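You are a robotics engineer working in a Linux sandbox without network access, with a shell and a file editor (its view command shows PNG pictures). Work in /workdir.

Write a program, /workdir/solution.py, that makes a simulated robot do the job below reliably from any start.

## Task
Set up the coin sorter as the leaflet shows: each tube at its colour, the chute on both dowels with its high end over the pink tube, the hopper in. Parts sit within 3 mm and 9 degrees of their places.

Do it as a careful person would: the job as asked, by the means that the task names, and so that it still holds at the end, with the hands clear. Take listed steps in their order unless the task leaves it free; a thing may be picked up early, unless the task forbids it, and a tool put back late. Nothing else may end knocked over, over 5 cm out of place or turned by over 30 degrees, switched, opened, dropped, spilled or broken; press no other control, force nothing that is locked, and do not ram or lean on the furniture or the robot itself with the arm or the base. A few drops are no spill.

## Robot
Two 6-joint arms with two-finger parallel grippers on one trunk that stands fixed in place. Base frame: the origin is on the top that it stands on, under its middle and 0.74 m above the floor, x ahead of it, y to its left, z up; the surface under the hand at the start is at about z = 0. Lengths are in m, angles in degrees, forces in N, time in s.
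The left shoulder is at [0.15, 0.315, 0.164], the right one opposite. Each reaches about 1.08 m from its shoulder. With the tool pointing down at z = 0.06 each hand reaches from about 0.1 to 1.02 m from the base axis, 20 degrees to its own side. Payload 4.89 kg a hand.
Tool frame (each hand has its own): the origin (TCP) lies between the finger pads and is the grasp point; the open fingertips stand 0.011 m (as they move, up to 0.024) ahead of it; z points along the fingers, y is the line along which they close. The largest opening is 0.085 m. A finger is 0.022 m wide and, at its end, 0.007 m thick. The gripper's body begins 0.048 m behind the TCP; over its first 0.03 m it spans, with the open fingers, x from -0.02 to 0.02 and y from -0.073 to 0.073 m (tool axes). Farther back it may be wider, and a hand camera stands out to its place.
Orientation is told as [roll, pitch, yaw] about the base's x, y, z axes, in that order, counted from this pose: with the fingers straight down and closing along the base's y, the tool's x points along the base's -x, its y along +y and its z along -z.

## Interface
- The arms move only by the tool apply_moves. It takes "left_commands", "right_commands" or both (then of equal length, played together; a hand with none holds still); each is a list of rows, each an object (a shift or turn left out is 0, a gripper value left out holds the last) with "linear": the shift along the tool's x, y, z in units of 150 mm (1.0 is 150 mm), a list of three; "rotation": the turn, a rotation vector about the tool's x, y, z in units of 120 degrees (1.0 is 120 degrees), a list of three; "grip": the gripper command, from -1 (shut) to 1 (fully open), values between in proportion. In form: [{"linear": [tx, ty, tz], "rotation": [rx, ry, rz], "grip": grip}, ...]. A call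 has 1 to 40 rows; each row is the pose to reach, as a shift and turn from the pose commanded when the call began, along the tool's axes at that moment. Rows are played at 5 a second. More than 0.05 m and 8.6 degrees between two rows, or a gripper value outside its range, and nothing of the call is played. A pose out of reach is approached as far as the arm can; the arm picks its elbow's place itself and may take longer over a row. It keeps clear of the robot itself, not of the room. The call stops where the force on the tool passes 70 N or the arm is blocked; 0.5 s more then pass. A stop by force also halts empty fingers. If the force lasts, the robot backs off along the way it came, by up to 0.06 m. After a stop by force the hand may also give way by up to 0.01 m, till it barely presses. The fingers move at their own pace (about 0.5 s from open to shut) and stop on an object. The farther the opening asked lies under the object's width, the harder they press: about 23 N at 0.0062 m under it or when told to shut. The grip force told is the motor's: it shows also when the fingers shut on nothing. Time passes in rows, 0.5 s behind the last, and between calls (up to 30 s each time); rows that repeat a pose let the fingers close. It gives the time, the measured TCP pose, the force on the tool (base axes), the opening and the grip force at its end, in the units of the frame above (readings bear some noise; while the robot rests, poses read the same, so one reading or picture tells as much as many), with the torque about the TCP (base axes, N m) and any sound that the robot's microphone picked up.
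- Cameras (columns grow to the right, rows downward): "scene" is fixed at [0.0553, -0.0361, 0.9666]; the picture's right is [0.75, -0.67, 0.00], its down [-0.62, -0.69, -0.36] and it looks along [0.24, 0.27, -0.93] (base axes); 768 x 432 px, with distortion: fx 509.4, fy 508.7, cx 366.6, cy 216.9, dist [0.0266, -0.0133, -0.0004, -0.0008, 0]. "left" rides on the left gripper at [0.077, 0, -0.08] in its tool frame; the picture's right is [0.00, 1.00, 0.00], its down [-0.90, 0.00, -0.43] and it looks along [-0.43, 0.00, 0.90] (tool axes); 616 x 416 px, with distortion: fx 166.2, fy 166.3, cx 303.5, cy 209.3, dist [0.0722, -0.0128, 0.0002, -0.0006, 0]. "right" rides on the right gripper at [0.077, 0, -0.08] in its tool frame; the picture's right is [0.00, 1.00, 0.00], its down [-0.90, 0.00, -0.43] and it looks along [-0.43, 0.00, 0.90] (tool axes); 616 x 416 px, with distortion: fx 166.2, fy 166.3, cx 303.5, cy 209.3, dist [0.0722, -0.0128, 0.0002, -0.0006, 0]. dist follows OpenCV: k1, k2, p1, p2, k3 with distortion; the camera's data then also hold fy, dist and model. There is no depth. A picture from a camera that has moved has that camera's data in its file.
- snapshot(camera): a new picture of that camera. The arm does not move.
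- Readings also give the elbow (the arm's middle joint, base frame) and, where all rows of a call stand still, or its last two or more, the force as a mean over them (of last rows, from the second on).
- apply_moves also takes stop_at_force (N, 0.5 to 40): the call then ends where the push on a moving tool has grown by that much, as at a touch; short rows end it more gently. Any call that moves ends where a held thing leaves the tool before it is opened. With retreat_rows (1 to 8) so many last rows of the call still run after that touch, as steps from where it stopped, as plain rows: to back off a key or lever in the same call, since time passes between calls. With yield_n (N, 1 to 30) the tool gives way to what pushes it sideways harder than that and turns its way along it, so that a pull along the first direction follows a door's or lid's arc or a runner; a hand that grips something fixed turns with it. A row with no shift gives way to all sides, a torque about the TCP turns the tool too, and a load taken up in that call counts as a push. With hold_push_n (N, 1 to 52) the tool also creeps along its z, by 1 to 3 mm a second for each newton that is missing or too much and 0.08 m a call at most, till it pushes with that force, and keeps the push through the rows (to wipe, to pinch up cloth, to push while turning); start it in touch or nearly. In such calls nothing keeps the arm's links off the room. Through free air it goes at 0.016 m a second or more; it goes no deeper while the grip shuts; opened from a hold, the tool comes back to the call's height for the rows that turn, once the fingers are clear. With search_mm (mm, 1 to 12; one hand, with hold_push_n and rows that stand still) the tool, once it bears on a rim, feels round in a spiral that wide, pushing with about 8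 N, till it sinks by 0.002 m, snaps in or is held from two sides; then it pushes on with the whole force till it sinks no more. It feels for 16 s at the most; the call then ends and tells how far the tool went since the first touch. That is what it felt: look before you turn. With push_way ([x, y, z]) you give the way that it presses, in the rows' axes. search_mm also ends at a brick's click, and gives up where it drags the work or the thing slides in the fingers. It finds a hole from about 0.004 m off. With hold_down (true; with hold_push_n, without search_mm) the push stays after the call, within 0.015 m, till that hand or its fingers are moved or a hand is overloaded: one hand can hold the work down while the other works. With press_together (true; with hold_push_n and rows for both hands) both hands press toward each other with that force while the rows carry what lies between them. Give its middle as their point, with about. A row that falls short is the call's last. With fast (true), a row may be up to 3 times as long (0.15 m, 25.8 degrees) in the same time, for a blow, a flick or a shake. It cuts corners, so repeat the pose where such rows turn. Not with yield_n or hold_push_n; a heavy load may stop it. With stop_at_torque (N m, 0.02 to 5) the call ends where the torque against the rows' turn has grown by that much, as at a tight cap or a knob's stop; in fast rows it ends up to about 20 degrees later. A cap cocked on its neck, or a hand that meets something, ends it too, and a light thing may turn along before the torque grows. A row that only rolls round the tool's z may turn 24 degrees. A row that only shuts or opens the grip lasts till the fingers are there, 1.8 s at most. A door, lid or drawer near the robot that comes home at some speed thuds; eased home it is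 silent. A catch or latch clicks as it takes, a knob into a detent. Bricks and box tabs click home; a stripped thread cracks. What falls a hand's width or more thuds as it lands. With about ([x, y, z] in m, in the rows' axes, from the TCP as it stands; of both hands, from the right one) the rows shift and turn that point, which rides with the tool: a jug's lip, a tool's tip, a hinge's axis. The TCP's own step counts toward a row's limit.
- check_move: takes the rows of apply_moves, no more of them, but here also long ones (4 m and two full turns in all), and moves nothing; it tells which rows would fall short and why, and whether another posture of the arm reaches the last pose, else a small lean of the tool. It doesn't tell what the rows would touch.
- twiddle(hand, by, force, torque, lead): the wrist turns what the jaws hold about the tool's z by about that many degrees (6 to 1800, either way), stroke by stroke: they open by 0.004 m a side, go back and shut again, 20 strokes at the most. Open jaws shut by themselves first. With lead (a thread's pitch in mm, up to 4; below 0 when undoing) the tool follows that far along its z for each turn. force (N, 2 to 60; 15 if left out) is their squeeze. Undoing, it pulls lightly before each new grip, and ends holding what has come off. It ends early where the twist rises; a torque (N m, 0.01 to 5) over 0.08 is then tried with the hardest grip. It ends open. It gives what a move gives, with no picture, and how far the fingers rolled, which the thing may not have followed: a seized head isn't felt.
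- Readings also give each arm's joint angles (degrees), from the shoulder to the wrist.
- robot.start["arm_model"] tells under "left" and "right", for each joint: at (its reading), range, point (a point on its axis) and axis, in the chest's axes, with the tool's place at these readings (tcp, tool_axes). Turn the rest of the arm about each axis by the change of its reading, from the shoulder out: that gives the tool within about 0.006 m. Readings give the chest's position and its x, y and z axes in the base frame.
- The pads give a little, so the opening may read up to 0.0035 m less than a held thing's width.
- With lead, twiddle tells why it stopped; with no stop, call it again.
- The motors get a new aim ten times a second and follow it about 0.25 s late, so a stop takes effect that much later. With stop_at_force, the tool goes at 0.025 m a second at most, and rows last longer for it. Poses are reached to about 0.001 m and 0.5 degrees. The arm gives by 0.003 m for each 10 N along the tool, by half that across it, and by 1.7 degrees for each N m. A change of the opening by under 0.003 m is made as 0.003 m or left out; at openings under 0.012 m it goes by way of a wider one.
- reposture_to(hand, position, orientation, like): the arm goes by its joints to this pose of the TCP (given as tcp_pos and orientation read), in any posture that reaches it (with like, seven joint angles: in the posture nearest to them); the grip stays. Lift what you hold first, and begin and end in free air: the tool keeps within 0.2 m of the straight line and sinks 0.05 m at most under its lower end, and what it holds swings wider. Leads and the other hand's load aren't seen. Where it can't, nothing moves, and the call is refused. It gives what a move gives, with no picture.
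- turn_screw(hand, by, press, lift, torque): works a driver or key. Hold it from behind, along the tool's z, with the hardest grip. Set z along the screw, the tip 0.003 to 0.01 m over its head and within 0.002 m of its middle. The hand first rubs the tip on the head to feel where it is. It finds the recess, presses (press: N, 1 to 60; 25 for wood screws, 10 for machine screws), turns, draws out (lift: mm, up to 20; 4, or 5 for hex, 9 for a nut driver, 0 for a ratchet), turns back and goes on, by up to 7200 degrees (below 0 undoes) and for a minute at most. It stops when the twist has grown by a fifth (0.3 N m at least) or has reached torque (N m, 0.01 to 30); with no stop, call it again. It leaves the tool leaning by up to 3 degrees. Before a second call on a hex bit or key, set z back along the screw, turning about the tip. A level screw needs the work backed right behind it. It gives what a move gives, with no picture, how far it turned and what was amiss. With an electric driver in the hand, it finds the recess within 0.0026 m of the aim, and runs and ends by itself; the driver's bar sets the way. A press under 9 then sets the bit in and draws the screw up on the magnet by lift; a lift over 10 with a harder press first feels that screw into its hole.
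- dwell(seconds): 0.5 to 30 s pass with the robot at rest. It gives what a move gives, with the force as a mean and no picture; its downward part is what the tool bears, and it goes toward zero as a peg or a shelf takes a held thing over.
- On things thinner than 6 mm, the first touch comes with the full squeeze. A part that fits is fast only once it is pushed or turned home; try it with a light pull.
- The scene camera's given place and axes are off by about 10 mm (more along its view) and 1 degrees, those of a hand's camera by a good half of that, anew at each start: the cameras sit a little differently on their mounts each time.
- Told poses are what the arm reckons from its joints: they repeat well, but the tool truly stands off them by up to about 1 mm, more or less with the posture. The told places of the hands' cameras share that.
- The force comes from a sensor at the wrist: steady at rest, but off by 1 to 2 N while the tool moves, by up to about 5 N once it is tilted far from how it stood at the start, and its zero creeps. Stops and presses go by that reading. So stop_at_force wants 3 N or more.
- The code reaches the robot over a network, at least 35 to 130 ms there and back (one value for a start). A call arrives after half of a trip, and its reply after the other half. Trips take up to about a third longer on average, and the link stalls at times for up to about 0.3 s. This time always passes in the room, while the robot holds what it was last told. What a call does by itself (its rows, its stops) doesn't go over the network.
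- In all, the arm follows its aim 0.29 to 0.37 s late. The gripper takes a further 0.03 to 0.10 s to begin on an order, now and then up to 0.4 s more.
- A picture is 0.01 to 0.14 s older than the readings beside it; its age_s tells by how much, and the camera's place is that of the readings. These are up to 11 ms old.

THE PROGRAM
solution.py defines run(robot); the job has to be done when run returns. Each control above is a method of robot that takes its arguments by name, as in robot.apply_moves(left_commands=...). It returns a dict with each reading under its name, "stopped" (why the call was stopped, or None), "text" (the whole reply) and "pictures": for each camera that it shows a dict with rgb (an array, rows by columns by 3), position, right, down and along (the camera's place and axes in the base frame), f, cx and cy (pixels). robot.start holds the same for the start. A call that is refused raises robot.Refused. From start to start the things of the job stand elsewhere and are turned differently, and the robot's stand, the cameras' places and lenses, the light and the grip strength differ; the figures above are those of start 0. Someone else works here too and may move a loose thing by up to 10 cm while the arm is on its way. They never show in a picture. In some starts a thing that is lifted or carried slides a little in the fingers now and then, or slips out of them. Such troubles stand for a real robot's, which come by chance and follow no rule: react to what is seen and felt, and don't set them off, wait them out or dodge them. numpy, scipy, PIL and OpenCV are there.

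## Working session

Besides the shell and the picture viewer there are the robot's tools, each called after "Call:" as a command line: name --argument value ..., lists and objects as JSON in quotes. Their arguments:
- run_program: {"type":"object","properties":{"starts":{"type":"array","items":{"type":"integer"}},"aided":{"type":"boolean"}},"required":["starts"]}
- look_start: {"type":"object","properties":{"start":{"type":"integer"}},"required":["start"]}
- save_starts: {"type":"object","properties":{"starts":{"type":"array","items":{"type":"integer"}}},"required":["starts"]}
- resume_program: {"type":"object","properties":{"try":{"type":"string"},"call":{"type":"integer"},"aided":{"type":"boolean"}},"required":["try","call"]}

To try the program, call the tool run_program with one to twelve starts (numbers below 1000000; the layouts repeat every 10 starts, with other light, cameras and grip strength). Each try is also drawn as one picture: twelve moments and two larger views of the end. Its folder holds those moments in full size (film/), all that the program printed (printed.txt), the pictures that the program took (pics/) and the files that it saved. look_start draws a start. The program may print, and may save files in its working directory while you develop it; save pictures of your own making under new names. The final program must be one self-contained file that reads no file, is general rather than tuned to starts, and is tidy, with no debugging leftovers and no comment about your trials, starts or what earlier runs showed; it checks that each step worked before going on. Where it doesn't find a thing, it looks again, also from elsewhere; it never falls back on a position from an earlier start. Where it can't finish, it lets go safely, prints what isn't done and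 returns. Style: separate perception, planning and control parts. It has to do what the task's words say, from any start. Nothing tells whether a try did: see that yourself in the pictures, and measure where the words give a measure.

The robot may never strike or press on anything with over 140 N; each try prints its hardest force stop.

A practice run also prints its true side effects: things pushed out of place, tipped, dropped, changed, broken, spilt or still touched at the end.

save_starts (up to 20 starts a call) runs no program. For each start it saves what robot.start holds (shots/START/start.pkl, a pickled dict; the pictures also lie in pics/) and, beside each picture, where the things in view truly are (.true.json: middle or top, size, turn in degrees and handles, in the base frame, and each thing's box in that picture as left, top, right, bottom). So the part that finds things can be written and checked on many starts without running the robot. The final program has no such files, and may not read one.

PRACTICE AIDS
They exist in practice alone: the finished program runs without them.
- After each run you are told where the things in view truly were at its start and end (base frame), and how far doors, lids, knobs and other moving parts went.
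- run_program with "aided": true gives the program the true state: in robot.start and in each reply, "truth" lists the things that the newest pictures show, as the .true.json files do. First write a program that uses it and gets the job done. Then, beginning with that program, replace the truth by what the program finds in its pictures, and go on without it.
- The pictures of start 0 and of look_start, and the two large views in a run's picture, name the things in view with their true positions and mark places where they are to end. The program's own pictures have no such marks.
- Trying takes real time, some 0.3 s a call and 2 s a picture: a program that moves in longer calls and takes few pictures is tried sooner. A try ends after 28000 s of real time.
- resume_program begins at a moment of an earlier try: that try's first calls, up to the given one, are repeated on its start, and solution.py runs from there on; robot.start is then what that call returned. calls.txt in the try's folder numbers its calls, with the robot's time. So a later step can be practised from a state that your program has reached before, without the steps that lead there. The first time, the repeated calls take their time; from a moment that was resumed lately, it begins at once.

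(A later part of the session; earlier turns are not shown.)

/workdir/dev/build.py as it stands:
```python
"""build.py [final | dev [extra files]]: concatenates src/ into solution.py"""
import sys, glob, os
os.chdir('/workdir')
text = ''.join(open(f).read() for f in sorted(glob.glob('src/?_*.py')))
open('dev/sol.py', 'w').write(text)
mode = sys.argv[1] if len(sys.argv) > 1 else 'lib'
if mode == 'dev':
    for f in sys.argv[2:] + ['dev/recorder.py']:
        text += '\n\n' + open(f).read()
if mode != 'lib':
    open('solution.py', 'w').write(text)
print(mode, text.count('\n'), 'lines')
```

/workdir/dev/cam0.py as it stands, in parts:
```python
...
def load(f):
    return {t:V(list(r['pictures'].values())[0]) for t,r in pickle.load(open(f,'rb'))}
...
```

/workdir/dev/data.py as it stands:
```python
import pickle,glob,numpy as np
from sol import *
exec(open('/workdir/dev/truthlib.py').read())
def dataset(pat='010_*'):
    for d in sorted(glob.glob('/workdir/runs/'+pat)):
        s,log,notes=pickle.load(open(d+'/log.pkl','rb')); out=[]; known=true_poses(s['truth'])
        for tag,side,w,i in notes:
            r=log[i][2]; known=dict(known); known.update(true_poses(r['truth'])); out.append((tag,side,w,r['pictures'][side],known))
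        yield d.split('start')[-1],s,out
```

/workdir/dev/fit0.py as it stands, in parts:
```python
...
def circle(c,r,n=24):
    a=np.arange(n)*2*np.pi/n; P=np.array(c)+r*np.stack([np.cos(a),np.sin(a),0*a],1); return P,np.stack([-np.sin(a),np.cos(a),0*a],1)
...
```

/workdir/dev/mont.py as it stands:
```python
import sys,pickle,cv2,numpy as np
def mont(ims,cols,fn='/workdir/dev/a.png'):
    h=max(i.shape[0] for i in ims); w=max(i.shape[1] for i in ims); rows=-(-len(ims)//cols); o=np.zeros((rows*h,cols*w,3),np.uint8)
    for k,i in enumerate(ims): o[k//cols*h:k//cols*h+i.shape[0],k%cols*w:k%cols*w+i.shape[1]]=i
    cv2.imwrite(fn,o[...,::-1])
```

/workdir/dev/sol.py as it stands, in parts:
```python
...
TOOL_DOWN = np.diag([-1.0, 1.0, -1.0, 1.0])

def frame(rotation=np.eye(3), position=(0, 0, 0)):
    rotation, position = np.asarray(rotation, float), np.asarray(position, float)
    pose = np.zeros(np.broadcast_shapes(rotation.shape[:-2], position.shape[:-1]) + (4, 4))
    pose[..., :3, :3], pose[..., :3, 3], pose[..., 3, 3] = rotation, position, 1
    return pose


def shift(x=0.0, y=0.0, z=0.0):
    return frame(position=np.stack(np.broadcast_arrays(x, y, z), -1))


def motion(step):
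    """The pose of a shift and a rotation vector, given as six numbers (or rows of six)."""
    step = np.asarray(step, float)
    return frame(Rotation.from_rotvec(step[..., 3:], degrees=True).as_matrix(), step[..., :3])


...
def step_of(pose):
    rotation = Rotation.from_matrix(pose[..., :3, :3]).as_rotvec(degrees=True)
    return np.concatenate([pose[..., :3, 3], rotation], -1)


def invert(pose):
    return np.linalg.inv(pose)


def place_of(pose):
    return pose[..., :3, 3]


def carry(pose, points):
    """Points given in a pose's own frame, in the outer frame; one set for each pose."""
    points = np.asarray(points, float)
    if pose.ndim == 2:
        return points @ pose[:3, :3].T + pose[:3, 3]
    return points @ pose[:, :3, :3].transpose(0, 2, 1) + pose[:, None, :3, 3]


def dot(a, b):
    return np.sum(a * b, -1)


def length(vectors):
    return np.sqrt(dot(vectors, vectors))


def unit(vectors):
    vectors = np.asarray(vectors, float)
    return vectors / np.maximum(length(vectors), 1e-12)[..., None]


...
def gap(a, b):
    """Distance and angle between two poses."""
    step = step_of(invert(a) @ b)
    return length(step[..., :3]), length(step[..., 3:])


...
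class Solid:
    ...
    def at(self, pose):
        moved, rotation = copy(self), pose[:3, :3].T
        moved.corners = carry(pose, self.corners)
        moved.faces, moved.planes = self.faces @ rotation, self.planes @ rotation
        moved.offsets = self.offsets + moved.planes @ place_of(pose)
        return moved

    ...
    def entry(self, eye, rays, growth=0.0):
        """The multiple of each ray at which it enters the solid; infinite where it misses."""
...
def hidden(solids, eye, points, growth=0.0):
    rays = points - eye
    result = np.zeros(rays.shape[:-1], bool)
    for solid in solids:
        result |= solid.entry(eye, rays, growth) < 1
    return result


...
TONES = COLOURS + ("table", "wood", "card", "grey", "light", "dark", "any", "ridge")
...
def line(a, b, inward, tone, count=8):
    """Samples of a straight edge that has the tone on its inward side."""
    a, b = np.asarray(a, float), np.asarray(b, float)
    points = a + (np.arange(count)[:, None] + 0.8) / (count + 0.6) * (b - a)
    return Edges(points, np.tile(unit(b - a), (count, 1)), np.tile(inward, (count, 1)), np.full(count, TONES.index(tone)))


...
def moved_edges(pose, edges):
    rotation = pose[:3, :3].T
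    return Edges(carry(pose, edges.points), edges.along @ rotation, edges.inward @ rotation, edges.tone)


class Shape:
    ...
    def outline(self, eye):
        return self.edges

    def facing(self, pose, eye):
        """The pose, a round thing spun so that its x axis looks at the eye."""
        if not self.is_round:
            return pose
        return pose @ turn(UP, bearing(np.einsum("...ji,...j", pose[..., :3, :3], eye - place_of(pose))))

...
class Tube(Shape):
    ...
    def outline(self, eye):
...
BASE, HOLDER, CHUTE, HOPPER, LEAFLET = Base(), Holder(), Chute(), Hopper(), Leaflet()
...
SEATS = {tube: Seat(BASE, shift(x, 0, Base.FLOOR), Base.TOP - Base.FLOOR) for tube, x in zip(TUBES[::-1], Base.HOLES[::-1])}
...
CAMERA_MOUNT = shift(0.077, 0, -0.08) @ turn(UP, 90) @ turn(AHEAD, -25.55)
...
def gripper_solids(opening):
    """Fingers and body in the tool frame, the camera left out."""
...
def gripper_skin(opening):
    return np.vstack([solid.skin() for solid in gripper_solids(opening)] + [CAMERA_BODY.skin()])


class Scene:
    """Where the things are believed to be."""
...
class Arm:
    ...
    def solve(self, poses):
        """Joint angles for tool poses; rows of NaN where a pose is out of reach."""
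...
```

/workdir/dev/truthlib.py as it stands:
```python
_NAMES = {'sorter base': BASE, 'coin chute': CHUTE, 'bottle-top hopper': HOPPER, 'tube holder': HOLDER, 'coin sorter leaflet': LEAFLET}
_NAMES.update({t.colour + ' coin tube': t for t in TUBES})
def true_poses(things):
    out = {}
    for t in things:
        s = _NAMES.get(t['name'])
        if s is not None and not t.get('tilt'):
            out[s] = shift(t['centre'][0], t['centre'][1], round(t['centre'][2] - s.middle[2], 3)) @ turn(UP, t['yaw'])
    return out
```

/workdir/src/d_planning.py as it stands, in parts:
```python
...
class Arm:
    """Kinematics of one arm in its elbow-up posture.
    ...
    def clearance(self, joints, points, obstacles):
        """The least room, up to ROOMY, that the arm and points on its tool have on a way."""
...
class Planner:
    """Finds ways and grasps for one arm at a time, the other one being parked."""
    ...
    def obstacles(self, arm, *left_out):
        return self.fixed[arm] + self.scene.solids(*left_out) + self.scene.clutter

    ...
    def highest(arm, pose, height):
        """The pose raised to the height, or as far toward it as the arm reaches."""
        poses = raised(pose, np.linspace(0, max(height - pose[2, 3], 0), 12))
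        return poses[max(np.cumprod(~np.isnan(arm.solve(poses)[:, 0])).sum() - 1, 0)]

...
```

View /workdir/dev/a.png

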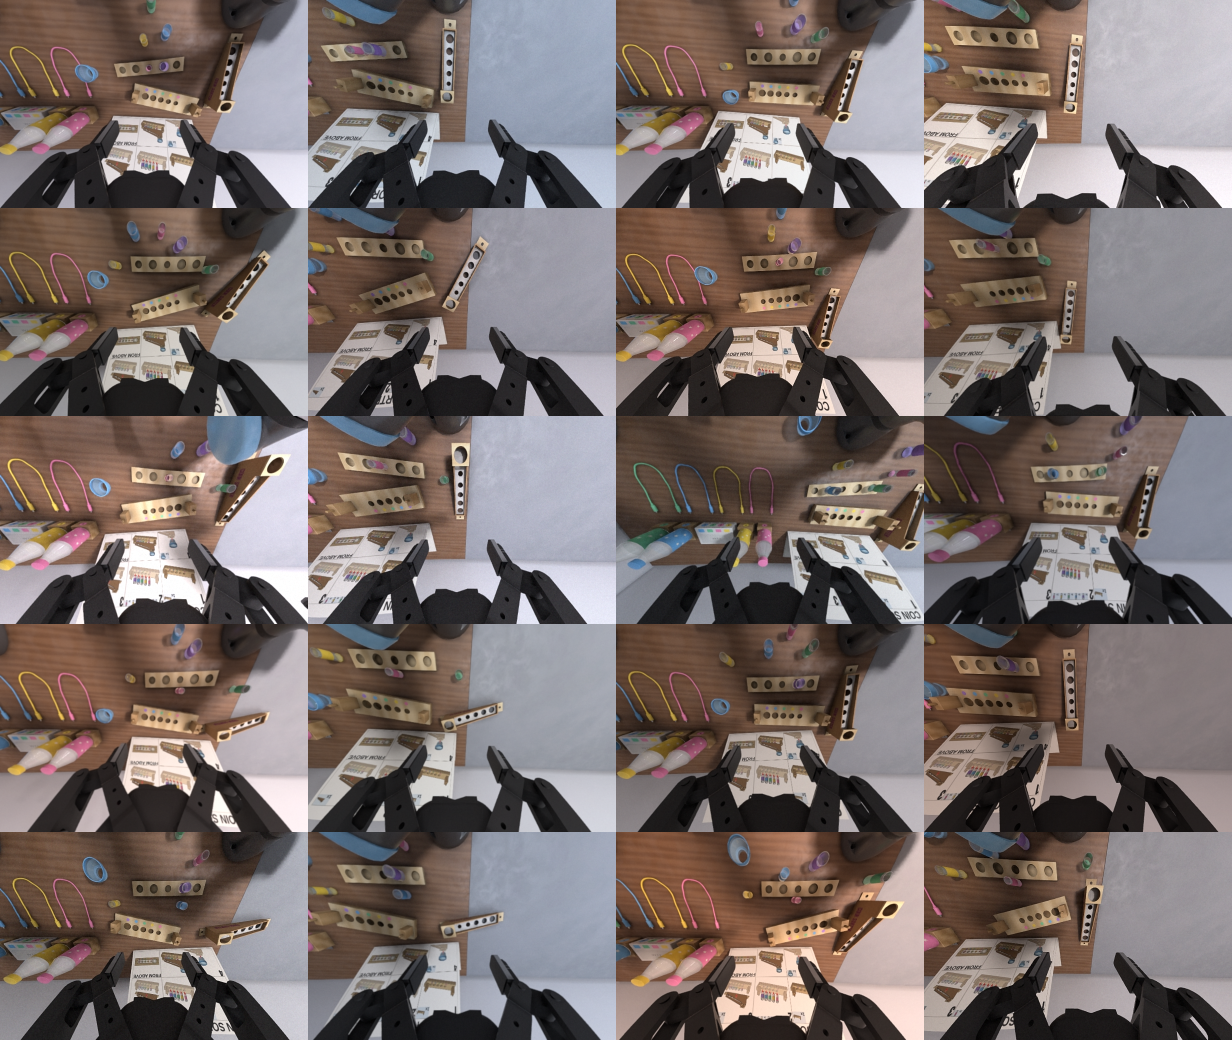

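```bash
cd /workdir; grep -h "check\|no route" runs/010_start15/trace.txt runs/010_start19/trace.txt runs/010_start17/trace.txt| cut -c1-200 | head -20; cat > src/c_perception.py <<'EOF'


# ======================================================================================
# Perception
# ======================================================================================

Sighting = namedtuple("Sighting", "pose colour support")

# How far a fit may leave its first guess: shifts and turns along the axes of its pivot.
STANDING = np.array([0.01, 0.01, 0.0004, 0.1, 0.1, 8.0])
LOOSE = np.array([0.01, 0.01, 0.004, 6.0, 6.0, 15.0])
PINCHED = np.array([0.006, 0.0005, 0.006, 0.4, 10.0, 0.4])
MOUNTING = np.array([0.006, 0.006, 0.006, 0.8, 0.8, 0.8])


def told_pose(picture):
    axes = np.column_stack([picture["right"], picture["down"], picture["along"]])
    return frame(Rotation.from_matrix(axes).as_matrix(), picture["position"])


def sample(image, pixels, method=cv2.INTER_LINEAR):
    """The image's values at an array of pixels with two leading axes."""
    return cv2.remap(image, pixels.astype(np.float32), None, method, borderMode=cv2.BORDER_REPLICATE)


class Camera:
    """What has been learnt about one hand's camera: how it truly sits, and its colour cast."""

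    def __init__(self):
        self.correction = np.eye(4)
        self.is_calibrated = False
        self.cast = None


class View:
    """One picture, with the geometry to project into it."""

    def __init__(self, picture, camera, opening, robot_solids=()):
        self.camera, self.told = camera, told_pose(picture)
        self.tool = self.told @ invert(CAMERA_MOUNT)
        self.image = cv2.GaussianBlur(picture["rgb"].astype(np.float32), (0, 0), 0.6)
        self.lens = np.array([[picture["f"], 0, picture["cx"]], [0, picture["fy"], picture["cy"]], [0, 0, 1]])
        self.distortion = np.array(picture["dist"], float)
        self.robot_solids = [solid.at(self.tool) for solid in gripper_solids(round(opening, 3))] + list(robot_solids)

    @property
    def pose(self):
        return self.told @ self.camera.correction

    @property
    def eye(self):
        return place_of(self.pose)

    def project(self, points):
        """Pixels of the points, and whether they fall inside the picture."""
        x, y, z = np.moveaxis((points - self.eye) @ self.pose[:3, :3], -1, 0)
        x, y = x / np.maximum(z, 0.01), y / np.maximum(z, 0.01)
        square = np.minimum(x * x + y * y, 5.5)
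        k1, k2, p1, p2, _ = self.distortion
        scale = 1 + square * (k1 + k2 * square) + 2 * (p1 * y + p2 * x)
        u = self.lens[0, 0] * (x * scale + p2 * square) + self.lens[0, 2]
        v = self.lens[1, 1] * (y * scale + p1 * square) + self.lens[1, 2]
        height, width = self.image.shape[:2]
        return np.stack([u, v], -1), (z > 0.02) & (u > 2) & (u < width - 3) & (v > 2) & (v < height - 3)

    def rays(self, pixels):
        flat = cv2.undistortPoints(np.asarray(pixels, float).reshape(-1, 1, 2), self.lens, self.distortion)[:, 0]
        return unit(np.c_[flat, np.ones(len(flat))]) @ self.pose[:3, :3].T

    @cached_property
    def robot_depth(self):
        """How far each ray goes before it meets the robot, for every third pixel."""
        rows, columns = np.mgrid[1:self.image.shape[0] + 1:3, 1:self.image.shape[1] + 1:3]
        rays = self.rays(np.stack([columns, rows], -1))
        depth = np.full(len(rays), np.inf)
        for solid in self.robot_solids:
            toward = solid.corners - self.eye
            near = rays @ unit(toward.mean(0)) > min((unit(toward) @ unit(toward.mean(0))).min(), 1) - 0.03
            depth[near] = np.minimum(depth[near], solid.entry(self.eye, rays[near], 0.002))
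        return depth.reshape(rows.shape)

    def locate(self, points):
        """Pixels of the points, and whether they are in the picture and not behind the robot."""
        pixels, inside = self.project(points)
        cells = (pixels * inside[..., None] + 0.5).astype(int) // 3
        return pixels, inside & (length(points - self.eye) < self.robot_depth[cells[..., 1], cells[..., 0]])

    @cached_property
    def tones(self):
        return tone_maps(self)

    def tone(self, name):
        return self.tones[TONES.index(name)]


def tone_maps(view):
    light = np.log(view.image.mean(-1) + 12)
    return [0 * light] * 9 + [light, -light, 0 * light, 0 * light]


def find_edges(view, pixels, normals, tones, reach):
    """For each pixel, the offset along its normal of the likeliest edge, and how clear that is."""
    steps = np.arange(-np.ceil(reach.max()) - 2.5, np.ceil(reach.max()) + 2.6, 0.5)
    track = pixels[:, None] + steps[:, None] * normals[:, None]
    sideways = normals[:, None, ::-1] * (1, -1)
    profile = sum(sample(view.image, track + side * sideways, cv2.INTER_CUBIC) for side in (-1, 0, 1)) / 3
    light = profile.mean(-1)
    response = length(profile[:, 4:-2] - profile[:, 2:-4]) / np.sqrt(3)
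    ridge = tones == TONES.index("ridge")
    response[ridge] = np.minimum(light[:, 3:-3] - light[:, 6:], light[:, 3:-3] - light[:, :-6])[ridge] * 0.2
    response[ridge] += (0.8 * light[:, 3:-3] - 0.4 * (light[:, 6:] + light[:, :-6]))[ridge]
    clarity = np.clip(response / (3 + 0.07 * light[:, 3:-3]) - 0.4, 0, 1.5)
    for tone in set(tones) - {TONES.index("any"), TONES.index("ridge")}:
        values = sample(view.tones[tone], track[tones == tone])
        clarity[tones == tone] *= np.clip(0.25 + 5 * (values[:, 6:] - values[:, :-6]), 0, 1)
    before, here, after = response[:, :-2], response[:, 1:-1], response[:, 2:]
    offsets = steps[4:-4] + 0.25 * (before - after) / np.minimum(before - 2 * here + after, -1e-6)
    clarity = clarity[:, 1:-1] * (here >= before) * (here > after) * (np.abs(offsets) < 1.3 * reach[:, None])
    best = np.arange(len(pixels)), np.argmax(clarity * np.exp(-np.square(steps[4:-4] / reach[:, None])), 1)
    return offsets[best], np.minimum(clarity[best], 1)


def edge_errors(shape, pose, view, others, reach):
    """Visible outline points, the gradient of their offset in pixels, that offset and its weight."""
    pose = shape.facing(pose, view.eye)
    eye = carry(invert(pose), view.eye)
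    edges = shape.outline(eye)
    points, along, inward, tones = moved_edges(pose, edges)
    pixels, seen = view.locate(points)
    seen &= ~hidden(shape.walls, eye, edges.points + 0.002 * unit(eye - edges.points), -0.0002)
    seen &= ~hidden(others, view.eye, points + 0.004 * unit(view.eye - points), 0.0005)
    if seen.sum() < 4:
        return None
    points, along, inward, tones, pixels = (values[seen] for values in (points, along, inward, tones, pixels))
    slopes = (view.project(points[:, None] + 1e-5 * np.eye(3))[0] - pixels[:, None]) / 1e-5
    normals = unit(np.einsum("nij,ni->nj", slopes, along))[:, ::-1] * (1, -1)
    gradients = np.einsum("nij,nj->ni", slopes, normals)
    flip = np.where(dot(gradients, inward) < 0, -1, 1)[:, None]
    reach = np.clip(reach * length(gradients), 1.3, 12)
    offsets, clarity = find_edges(view, pixels, normals * flip, tones, reach)
    return points, gradients * flip, offsets, clarity / (1 + np.square(3 * offsets / reach))


def leverage(pivot, points, gradients):
    """How offsets change with a small shift and turn of the points about the pivot."""
    points, gradients = carry(invert(pivot), points), gradients @ pivot[:3, :3]
    return np.c_[gradients, np.radians(np.cross(points, gradients))]


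def fit(shape, pose, views, slack, others=(), pivot=None, reach=0.006, calibrate=False):
    """Moves a pose till the shape's outline lies on the pictures' edges.

    Gives the pose and the share of the outline that was found. With `calibrate` the camera's
    place on the hand is fitted along with it.
    """
    pivot = shift(*carry(pose, shape.middle)) if pivot is None else pivot
    camera, total, support = views[0].camera, np.zeros(6), 0.0
    for scale in (1, 0.8, 0.6, 0.4, 0.25, 0.15, 0.1, 0.1):
        measured = [(view, edge_errors(shape, pose, view, others, scale * reach)) for view in views]
        measured = [(view, *errors) for view, errors in measured if errors]
        if not measured:
            return pose, 0.0
        rates = np.vstack([np.c_[leverage(pivot, points, gradients), -leverage(view.pose, points, gradients)]
                           for view, points, gradients, _, _ in measured])
        offsets, weights = (np.concatenate([entry[i] for entry in measured]) for i in (3, 4))
        stiffness = np.r_[slack, MOUNTING * (1 if calibrate else 1e-4)] ** -2.0
        pull = stiffness * np.r_[total, step_of(camera.correction) * calibrate]
        weighted = rates.T * weights / (0.5 + scale) ** 2
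        step = np.linalg.solve(weighted @ rates + np.diag(stiffness), weighted @ offsets - pull)
        pose, total = pivot @ motion(step[:6]) @ invert(pivot) @ pose, total + step[:6]
        support = weights.sum() / (len(weights) + 8)
        if calibrate:
            camera.correction = camera.correction @ motion(step[6:])
    return pose, support
EOF
python dev/build.py; cat > dev/viz.py <<'EOF'
from sol import *
from mont import mont
def overlay(view,items,size=300,others=(),pad=12,gain=1.0):
    """crop round the first item with outlines drawn"""
    pts=[]
    for k,(shape,pose) in enumerate(items):
        p=shape.facing(pose,view.eye); eye=carry(invert(p),view.eye); e=shape.outline(eye); P=carry(p,e.points); uv,seen=view.locate(P)
        seen&=~hidden(shape.walls,eye,e.points+0.002*unit(eye-e.points),-0.0002)&~hidden(others,view.eye,P+0.004*unit(view.eye-P),0.0005); pts.append(uv[seen])
    if len(pts[0])==0: lo,hi=np.array([0,0]),np.array([616,416])
    else: lo,hi=pts[0].min(0)-pad,pts[0].max(0)+pad
    c=(lo+hi)/2; Z=size/(hi-lo).max(); M=np.array([[Z,0,size/2-Z*c[0]],[0,Z,size/2-Z*c[1]]])
    im=np.clip(gain*cv2.warpAffine(view.image,M,(size,size),flags=cv2.INTER_CUBIC),0,255).astype(np.uint8)
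    for k,u in enumerate(pts):
        for q in u@M[:,:2].T+M[:,2]: cv2.circle(im,(int(round(q[0])),int(round(q[1]))),1,[(255,0,0),(0,255,0),(0,255,255)][k%3],-1)
    return im
def label(im,t): cv2.putText(im,t,(3,14),0,0.45,(255,255,0)); return im
EOF
cd dev; cat > t1.py <<'EOF'
from data import *
from viz import *
import time
res={}
for n,s,out in dataset():
    for side in ('right','left'):
        cam=Camera(); vs=[(o,View(o[3],cam,o[2])) for o in out if o[1]==side]
        tb=[o for o,v in vs if o[0]=='calib']
        if not tb: continue
        last=tb[-1][4][BASE]
        cal=[v for o,v in vs if o[0] in('calib','survey') and gap(o[4][BASE],last)[0]<0.003]
        t=time.time(); oth=[x.at(p) for sh,p in tb[-1][4].items() if sh is not BASE for x in sh.body]
        pose=last
        for k in range(2): pose,sup=fit(BASE,pose,cal,STANDING*[1,1,2,1,1,1],oth,reach=0.008,calibrate=True)
        c=step_of(cam.correction); e=step_of(invert(last)@pose)
        print(n,side,len(cal),'sup %.2f'%sup,(c[:3]*1000).round(1),c[3:].round(2),'base err',(e[:3]*1000).round(1),e[3:].round(2),'%.1fs'%(time.time()-t))
        res[n,side]=cam.correction,pose
pickle.dump(res,open('cal.pkl','wb'))
EOF
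python t1.py
```

```text
no route left [-0.198  0.628  0.6  ]
   [33] check: right hand would fall short: row 7, 8, 9, 10, 11, 12, 13, 14, 15, 16, 17, 18, 19, 20, 21, 22, 23, 24, 25, 26, 27, 28, 29, 30 (row 7: the arm would meet the othe
   [34] check: right hand would fall short: row 7, 8, 9, 10, 11, 12, 13, 14, 15, 16, 17, 18, 19, 20, 21, 22, 23, 24, 25, 26, 27, 28, 29, 30 (row 7: the arm would meet the othe
   [35] check: right hand would fall short: row 8, 9, 10, 11, 12, 13, 14, 15, 16, 17, 18, 19, 20, 21, 22, 23, 24, 25, 26, 27, 28, 29, 30 (row 8: the arm would meet the other a
   [36] check: right hand would fall short: row 5, 6, 7, 8, 9, 10, 11, 12, 13, 14, 15, 16, 17, 18, 19, 20, 21, 22, 23, 24, 25, 26, 27, 28, 29, 30 (row 5: the arm would meet th
no route right [0.149 0.292 0.12 ]
   [38] check: right hand would fall short: row 17, 18, 19, 20, 21, 22, 23, 24, 25, 26, 27, 28, 29, 30 (row 17: the arm would meet the other arm; short by 0.006 m and 6.0 degr
   [39] check: right hand would fall short: row 4, 5, 6, 7, 8, 9, 10, 11, 12, 13, 14, 15, 16, 17, 18, 19, 20, 21, 22, 23, 24, 25, 26, 27, 28, 29, 30 (row 4: the arm would meet
   [40] check: right hand would fall short: row 26, 27, 28, 29, 30 (row 26: the arm would meet the other arm; short by 0.01 m and 3.0 degrees; no clear posture reaches the las
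   [41] check: right hand would fall short: row 25, 26, 27, 28, 29, 30 (row 25: the arm would meet the other arm; short by 0.012 m and 8.0 degrees; no clear posture reaches th
no route right [0.155 0.204 0.12 ]
   [43] check: right hand would fall short: row 6, 7, 8, 9, 10, 11, 12, 13, 14, 15, 16, 17, 18, 19, 20, 21, 22, 23, 24, 25, 26, 27, 28, 29, 30 (row 6: the arm would meet the o
   [44] check: right hand would fall short: row 7, 8, 9, 10, 11, 12, 13, 14, 15, 16, 17, 18, 19, 20, 21, 22, 23, 24, 25, 26, 27, 28, 29, 30 (row 7: the arm would meet the othe
   [51] check: right hand would fall short: row 3, 4, 5, 6, 7, 8, 9, 10, 11, 12, 13, 14 (row 3: the arm would meet the other arm; short by 0.007 m and 1.0 degrees; another pos
   [52] check: right hand would fall short: row 3, 4, 5, 6, 7, 8, 9, 10, 11, 12, 13, 14, 15 (row 3: the arm would meet the other arm; short by 0.004 m and 0.0 degrees; another
   [53] check: right hand would fall short: row 4, 5, 6, 7, 8, 9, 10, 11, 12, 13, 14, 15, 16 (row 4: the arm would meet the other arm; short by 0.02 m and 0.0 degrees; another
   [59] check: right hand would fall short: row 5, 6, 7, 8, 9 (row 5: the arm would meet the other arm; short by 0.039 m and 3.0 degrees; another posture of the arm reaches th
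no route right [ 0.438 -0.245  0.474]
   [46] check: right hand would fall short: row 28, 29, 30 (row 28: the arm would meet the robot's body; short by 0.006 m and 0.0 degrees; no clear posture reaches the last po
   [47] check: right hand would fall short: row 24, 25, 26 (row 24: the arm would meet the robot's body; short by 0.007 m and 3.0 degrees; no clear posture reaches the last po
lib 993 lines
10 right 9 sup 0.63 [ 4.5  1.9 -2. ] [-0.15 -0.31  0.32] base err [-0.2  1.5  0.3] [ 0.2   0.08 -0.23] 0.4s
10 left 8 sup 0.65 [ 2.6  1.6 -1.2] [-0.35  0.32  0.13] base err [ 0.4  0.3 -0.2] [ 0.18 -0.03 -0.3 ] 0.3s
11 right 9 sup 0.64 [ 2.5 -2.5 -1.1] [-0.34  0.38 -0.26] base err [ 0.  -0.9 -0.3] [-0.01 -0.01 -0.31] 0.4s
11 left 9 sup 0.64 [ 4.7 -0.1 10.4] [-0.42  0.26 -0.38] base err [-1.3 -0.4  0.5] [ 0.02  0.02 -0.26] 0.4s
12 right 9 sup 0.61 [ 4.6  3.6 -0.1] [ 0.23 -0.09 -0.52] base err [ 0.   0.8 -0.3] [ 0.04  0.03 -0.35] 0.4s
12 left 9 sup 0.65 [ 0.8  1.5 -4.3] [-0.79 -0.04  0.38] base err [-0.6 -0.3  0.8] [ 0.04  0.   -0.55] 0.4s
13 right 9 sup 0.64 [ 7.2  3.1 -4.7] [-0.03 -0.07  0.21] base err [-0.5 -0.1  0. ] [-0.12 -0.05 -0.4 ] 0.4s
13 left 9 sup 0.62 [-2.4 -5.6  5.6] [ 0.46 -0.72  0.55] base err [1.  0.2 0.1] [-0.08 -0.04 -0.35] 0.4s
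15 right 9 sup 0.59 [-6.1 -1.8  3.9] [-0.71  0.09 -0.24] base err [-1.3  0.2 -0.4] [-0.08  0.02  0.46] 0.4s
15 left 9 sup 0.63 [ 2.1 -3.7 -7. ] [-0.13  0.38 -0.04] base err [ 0.7 -0.3 -0.2] [-0.12 -0.02  0.44] 0.4s
16 right 4 sup 0.61 [-0.7 -1.1 -9.3] [ 0.23  0.38 -0.54] base err [-1.   0.8 -0.2] [ 0.1  -0.01 -0.41] 0.2s
16 left 9 sup 0.59 [-0.3  3.4  8.4] [-0.1   0.59  0.44] base err [ 0.5 -0.7  0.1] [ 0.02 -0.09 -0.53] 0.4s
17 right 9 sup 0.53 [ -4.7   1.2 -15.3] [ 0.15 -0.23 -0.29] base err [1.3 0.7 0.3] [ 0.08 -0.11 -0.37] 0.3s
17 left 9 sup 0.57 [ 2.6 -0.8 -3.5] [-0.5   0.34 -0.61] base err [ 0.5 -0.4  0.2] [ 0.1  -0.08 -0.32] 0.4s
18 right 6 sup 0.64 [-3.7 -0.6 -6.1] [-0.01  0.08  0.12] base err [ 0.3  1.2 -0.1] [ 0.06 -0.1  -0.29] 0.2s
18 left 9 sup 0.65 [ 1.9  1.4 -0.7] [-0.45  0.   -0.3 ] base err [0.1 0.  0. ] [ 0.11 -0.08 -0.29] 0.4s
19 right 9 sup 0.68 [-1.2 -0.1 -9.3] [-0.61 -0.15  0.11] base err [ 0.5 -0.3  0.1] [0.16 0.03 0.38] 0.4s
19 left 9 sup 0.52 [ 2.3 -0.6  0.1] [ 0.27 -0.23  0.09] base err [0.2 1.4 0.1] [0.23 0.04 0.33] 0.4s
24 right 9 sup 0.66 [ 2.4 -2.2  2.6] [-0.01 -0.48 -0.55] base err [-0.8 -0.5 -0.2] [-0.12  0.08  0.25] 0.4s
24 left 9 sup 0.63 [-9.3  2.3  4.5] [-0.54  0.55 -0.65] base err [ 0.7 -1.2 -0.9] [-0.1   0.06  0.34] 0.4s
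```

```bash
cd /workdir/dev; cat > t2.py <<'EOF'
from data import *
def why(arm,q,pts,obs):
    return [(i,round(arm.clearance(q,pts,[o]),3),o.corners.mean(0).round(2)) for i,o in enumerate(obs) if arm.clearance(q,pts,[o])<0.02], arm.clearance(q,pts,[])
for n,side,idx in (('15','left',None),('19','right',-1)):
    s,log,notes=pickle.load(open(f'../runs/010_start{n}/log.pkl','rb'))
    arms=[Arm(sd,np.array(s['chest position'])+s['arm_model'][sd]['point'][0]) for sd in ('right','left')]
    sc=Scene(); pl=Planner(sc,arms); sc.poses.update(true_poses(s['truth'])); arm=arms[side=='left']
    r=s
    if idx: r=log[[x for x in notes if x[0]=='hover hopper'][0][3]-1][2]
    p=frame(Rotation.from_euler('xyz',r[side+'_orientation'],degrees=True).as_matrix(),r[side+'_tcp_pos'])@TOOL_DOWN
    q=arm.solve(p[None]); pts=gripper_skin(0.074); obs=pl.obstacles(arm)
    print(n,q.round(0),r[side+'_joint angles'],why(arm,q,pts,obs))
    f=pl.highest(arm,p,0.32); qf=arm.solve(f[None]); print(qf.round(0),why(arm,qf,pts,obs)); print(why(arm,np.linspace(qf[0],arm.parked,30),pts,obs))
EOF
python t2.py
```

```text
15 [[ 31. -10. 109.  99.  90.  31.]] [-31.5, -9.6, 0.0, 108.9, 99.3, 90.0, -31.5] ([], 0.03)
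[[ 31. -10. 103.  93.  90.  31.]] ([], 0.03)
([(23, np.float64(0.01), array([0.3 , 0.46, 0.03])), (24, np.float64(0.007), array([0.21, 0.46, 0.09]))], 0.03)
19 [[ 54.  -8. 134. 126.  90. -49.]] [53.5, -8.1, 0.0, 133.8, 125.8, 89.7, -49.5] ([], 0.03)
[[ 54. -18. 109.  91.  90. -49.]] ([(13, np.float64(-0.015), array([ 0.  , -0.88,  0.6 ]))], 0.03)
([(13, np.float64(-0.015), array([ 0.  , -0.88,  0.6 ]))], 0.03)
```

```bash
cd /workdir/dev; cat > t3.py <<'EOF'
from data import *
from viz import *
cal=pickle.load(open('cal.pkl','rb')); S={}; fits={}
for n,s,out in dataset():
    for side in ('right','left'):
        cam=Camera(); cam.correction=cal[n,side][0]; vs=[(o,View(o[3],cam,o[2])) for o in out if o[1]==side]
        last=vs[-1][0][4]
        for sh in list(SEATS)+[BASE,HOLDER,LEAFLET]:
            if sh not in last: continue
            use=[v for o,v in vs if sh in o[4] and gap(o[4][sh],last[sh])[0]<0.003]
            oth=[x.at(p) for k,p in last.items() if k is not sh for x in k.body]
            pose,sup=fit(sh,last[sh],use,STANDING,oth,reach=0.002); fits[n,side,sh.name]=pose,sup,step_of(invert(last[sh])@pose)
            for v in use:
                if length(v.eye-place_of(pose))>0.5: continue
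                p=sh.facing(pose,v.eye); eye=carry(invert(p),v.eye)
                for k,pa in enumerate(sh.patches):
                    P=carry(p,pa.points); uv,ok=v.locate(P); ok&=~hidden(oth,v.eye,P,0.003)&~hidden(sh.walls,eye,pa.points+0.002*unit(eye-pa.points),-0.0002)
                    key=None
                    if pa.wanted: key=sh.name+':'+pa.tone+(str(k) if 'tube' in sh.name or sh is CHUTE else '')
                    elif sh is HOLDER: key='table'
                    if key and ok.any(): S.setdefault(key,{}).setdefault((n,side),[]).append(sample(v.image,uv[ok][None])[0])
pickle.dump((S,fits),open('col.pkl','wb'))
for name in [x.name for x in list(SEATS)+[HOLDER,LEAFLET]]:
    f=[v for k,v in fits.items() if k[2]==name]; e=np.array([x[2] for x in f])
    print(name,'sup',np.percentile([x[1] for x in f],[0,50,100]).round(2),'err',(e[:,:3].mean(0)*1000).round(1),(e[:,:3].std(0)*1000).round(1))
EOF
python t3.py; cat > t4.py <<'EOF'
import pickle,numpy as np,cv2
S,_=pickle.load(open('col.pkl','rb'))
def ch(x): l=np.log(x+6); return np.c_[l[:,0]-l[:,1],l[:,2]-l[:,1]]
ref={k:np.median(ch(np.vstack(v)),0) for k,v in S['base:wood'].items()}; m=np.mean(list(ref.values()),0)
print('cast range',np.std(list(ref.values()),0),np.ptp(list(ref.values()),axis=0))
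im=np.full((900,900,3),255,np.uint8)
for key,d in S.items():
    X=np.vstack([ch(np.vstack(v))-ref[k]+m for k,v in d.items()]); C=np.vstack([np.vstack(v) for v in d.values()])
    med=np.array([np.median(ch(np.vstack(v)),0)-ref[k]+m for k,v in d.items()])
    print('%-22s'%key,len(X),'med',np.median(X,0).round(2),'iqr/1.35',((np.percentile(X,75,0)-np.percentile(X,25,0))/1.35).round(2),'between',med.std(0).round(2),'lum',np.percentile(C.mean(1),[5,50,95]).round())
    col={'table':(60,60,160),'base:wood':(0,160,200),'leaflet:grey':(180,180,180),'chute:grey2':(90,90,90),'chute:card4':(0,0,0)}.get(key)
    for x,c in list(zip(X,C))[::max(1,len(X)//500)]: cv2.circle(im,(int(400+x[0]*400),int(400-x[1]*300)),1,col or tuple(int(t) for t in (c/c.max()*220)[::-1]),-1)
cv2.line(im,(400,0),(400,900),(0,0,0));cv2.line(im,(0,400),(900,400),(0,0,0)); cv2.imwrite('a.png',im)
EOF
python t4.py
```

```text
purple tube sup [0.12 0.22 0.32] err [ 0.1 -0.1 -0.1] [0.7 0.7 0.4]
blue tube sup [0.14 0.24 0.37] err [ 0.2  0.1 -0. ] [0.7 0.8 0.3]
green tube sup [0.14 0.3  0.36] err [ 0.4 -0.1 -0.1] [0.8 0.8 0.4]
yellow tube sup [0.15 0.23 0.31] err [ 0.1  0.3 -0. ] [0.8 0.6 0.3]
pink tube sup [0.15 0.24 0.35] err [-0.  -0.1 -0.1] [0.7 0.9 0.3]
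chute sup [0.31 0.39 0.5 ] err [ 0.2 -0.2 -0.1] [0.8 0.7 0.5]
hopper sup [0.14 0.24 0.33] err [-0.3  0.1  0.3] [0.7 0.7 0.4]
holder sup [0.64 0.79 0.86] err [-0.   0.5  0.1] [0.7 0.7 0.5]
leaflet sup [0.33 0.53 0.69] err [0.2 1.6 0.7] [0.9 0.7 0.6]
cast range [0.04266382 0.03542851] [0.16851807 0.13544893]
purple tube:purple0    1471 med [0.29 0.45] iqr/1.35 [0.09 0.13] between [0.02 0.02] lum [ 60.  85. 127.]
blue tube:blue0        1259 med [-0.34  0.24] iqr/1.35 [0.1  0.04] between [0.05 0.03] lum [ 60.  86. 136.]
blue tube:blue1        256 med [-0.17  0.2 ] iqr/1.35 [0.06 0.03] between [0.04 0.02] lum [ 73. 103. 134.]
green tube:green0      1114 med [-0.4  -0.27] iqr/1.35 [0.11 0.06] between [0.03 0.02] lum [ 54.  74. 116.]
green tube:green1      238 med [-0.22 -0.14] iqr/1.35 [0.05 0.03] between [0.03 0.01] lum [ 70.  98. 123.]
yellow tube:yellow0    1061 med [ 0.19 -0.86] iqr/1.35 [0.03 0.25] between [0.02 0.1 ] lum [ 67.  96. 134.]
yellow tube:yellow1    254 med [ 0.11 -0.35] iqr/1.35 [0.03 0.1 ] between [0.01 0.08] lum [ 83. 112. 144.]
pink tube:pink0        1423 med [0.61 0.24] iqr/1.35 [0.15 0.08] between [0.03 0.02] lum [ 67.  91. 135.]
chute:wood0            331 med [ 0.13 -0.21] iqr/1.35 [0.03 0.03] between [0.03 0.02] lum [107. 180. 221.]
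chute:wood1            309 med [ 0.14 -0.2 ] iqr/1.35 [0.03 0.03] between [0.02 0.03] lum [ 67. 163. 214.]
chute:grey2            862 med [ 0.04 -0.01] iqr/1.35 [0.02 0.01] between [0.01 0.01] lum [ 71. 162. 226.]
chute:card4            970 med [ 0.35 -0.36] iqr/1.35 [0.05 0.08] between [0.04 0.06] lum [31. 50. 95.]
hopper:blue            2467 med [-0.2   0.19] iqr/1.35 [0.11 0.06] between [0.03 0.02] lum [ 69. 108. 153.]
base:wood              3336 med [ 0.15 -0.22] iqr/1.35 [0.02 0.03] between [0. 0.] lum [ 81. 142. 198.]
base:pink              566 med [0.56 0.28] iqr/1.35 [0.04 0.03] between [0.03 0.01] lum [ 92. 147. 198.]
base:yellow            571 med [ 0.16 -0.85] iqr/1.35 [0.01 0.07] between [0.02 0.04] lum [ 90. 146. 189.]
base:green             565 med [-0.46 -0.24] iqr/1.35 [0.05 0.01] between [0.02 0.  ] lum [ 80. 131. 171.]
base:blue              565 med [-0.37  0.26] iqr/1.35 [0.05 0.03] between [0.02 0.02] lum [ 85. 146. 183.]
base:purple            521 med [0.25 0.47] iqr/1.35 [0.01 0.05] between [0.01 0.02] lum [ 81. 142. 181.]
holder:wood            1934 med [ 0.15 -0.21] iqr/1.35 [0.02 0.03] between [0.01 0.01] lum [ 84. 118. 196.]
table                  2457 med [ 0.26 -0.17] iqr/1.35 [0.04 0.04] between [0.02 0.02] lum [ 37.  62. 118.]
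leaflet:grey           1816 med [ 0.05 -0.02] iqr/1.35 [0.02 0.02] between [0.01 0.01] lum [ 91. 160. 219.]
purple tube:purple1    214 med [0.14 0.31] iqr/1.35 [0.06 0.06] between [0.02 0.04] lum [ 66. 103. 131.]
pink tube:pink1        220 med [0.36 0.17] iqr/1.35 [0.04 0.04] between [0.03 0.02] lum [ 81. 107. 138.]
```

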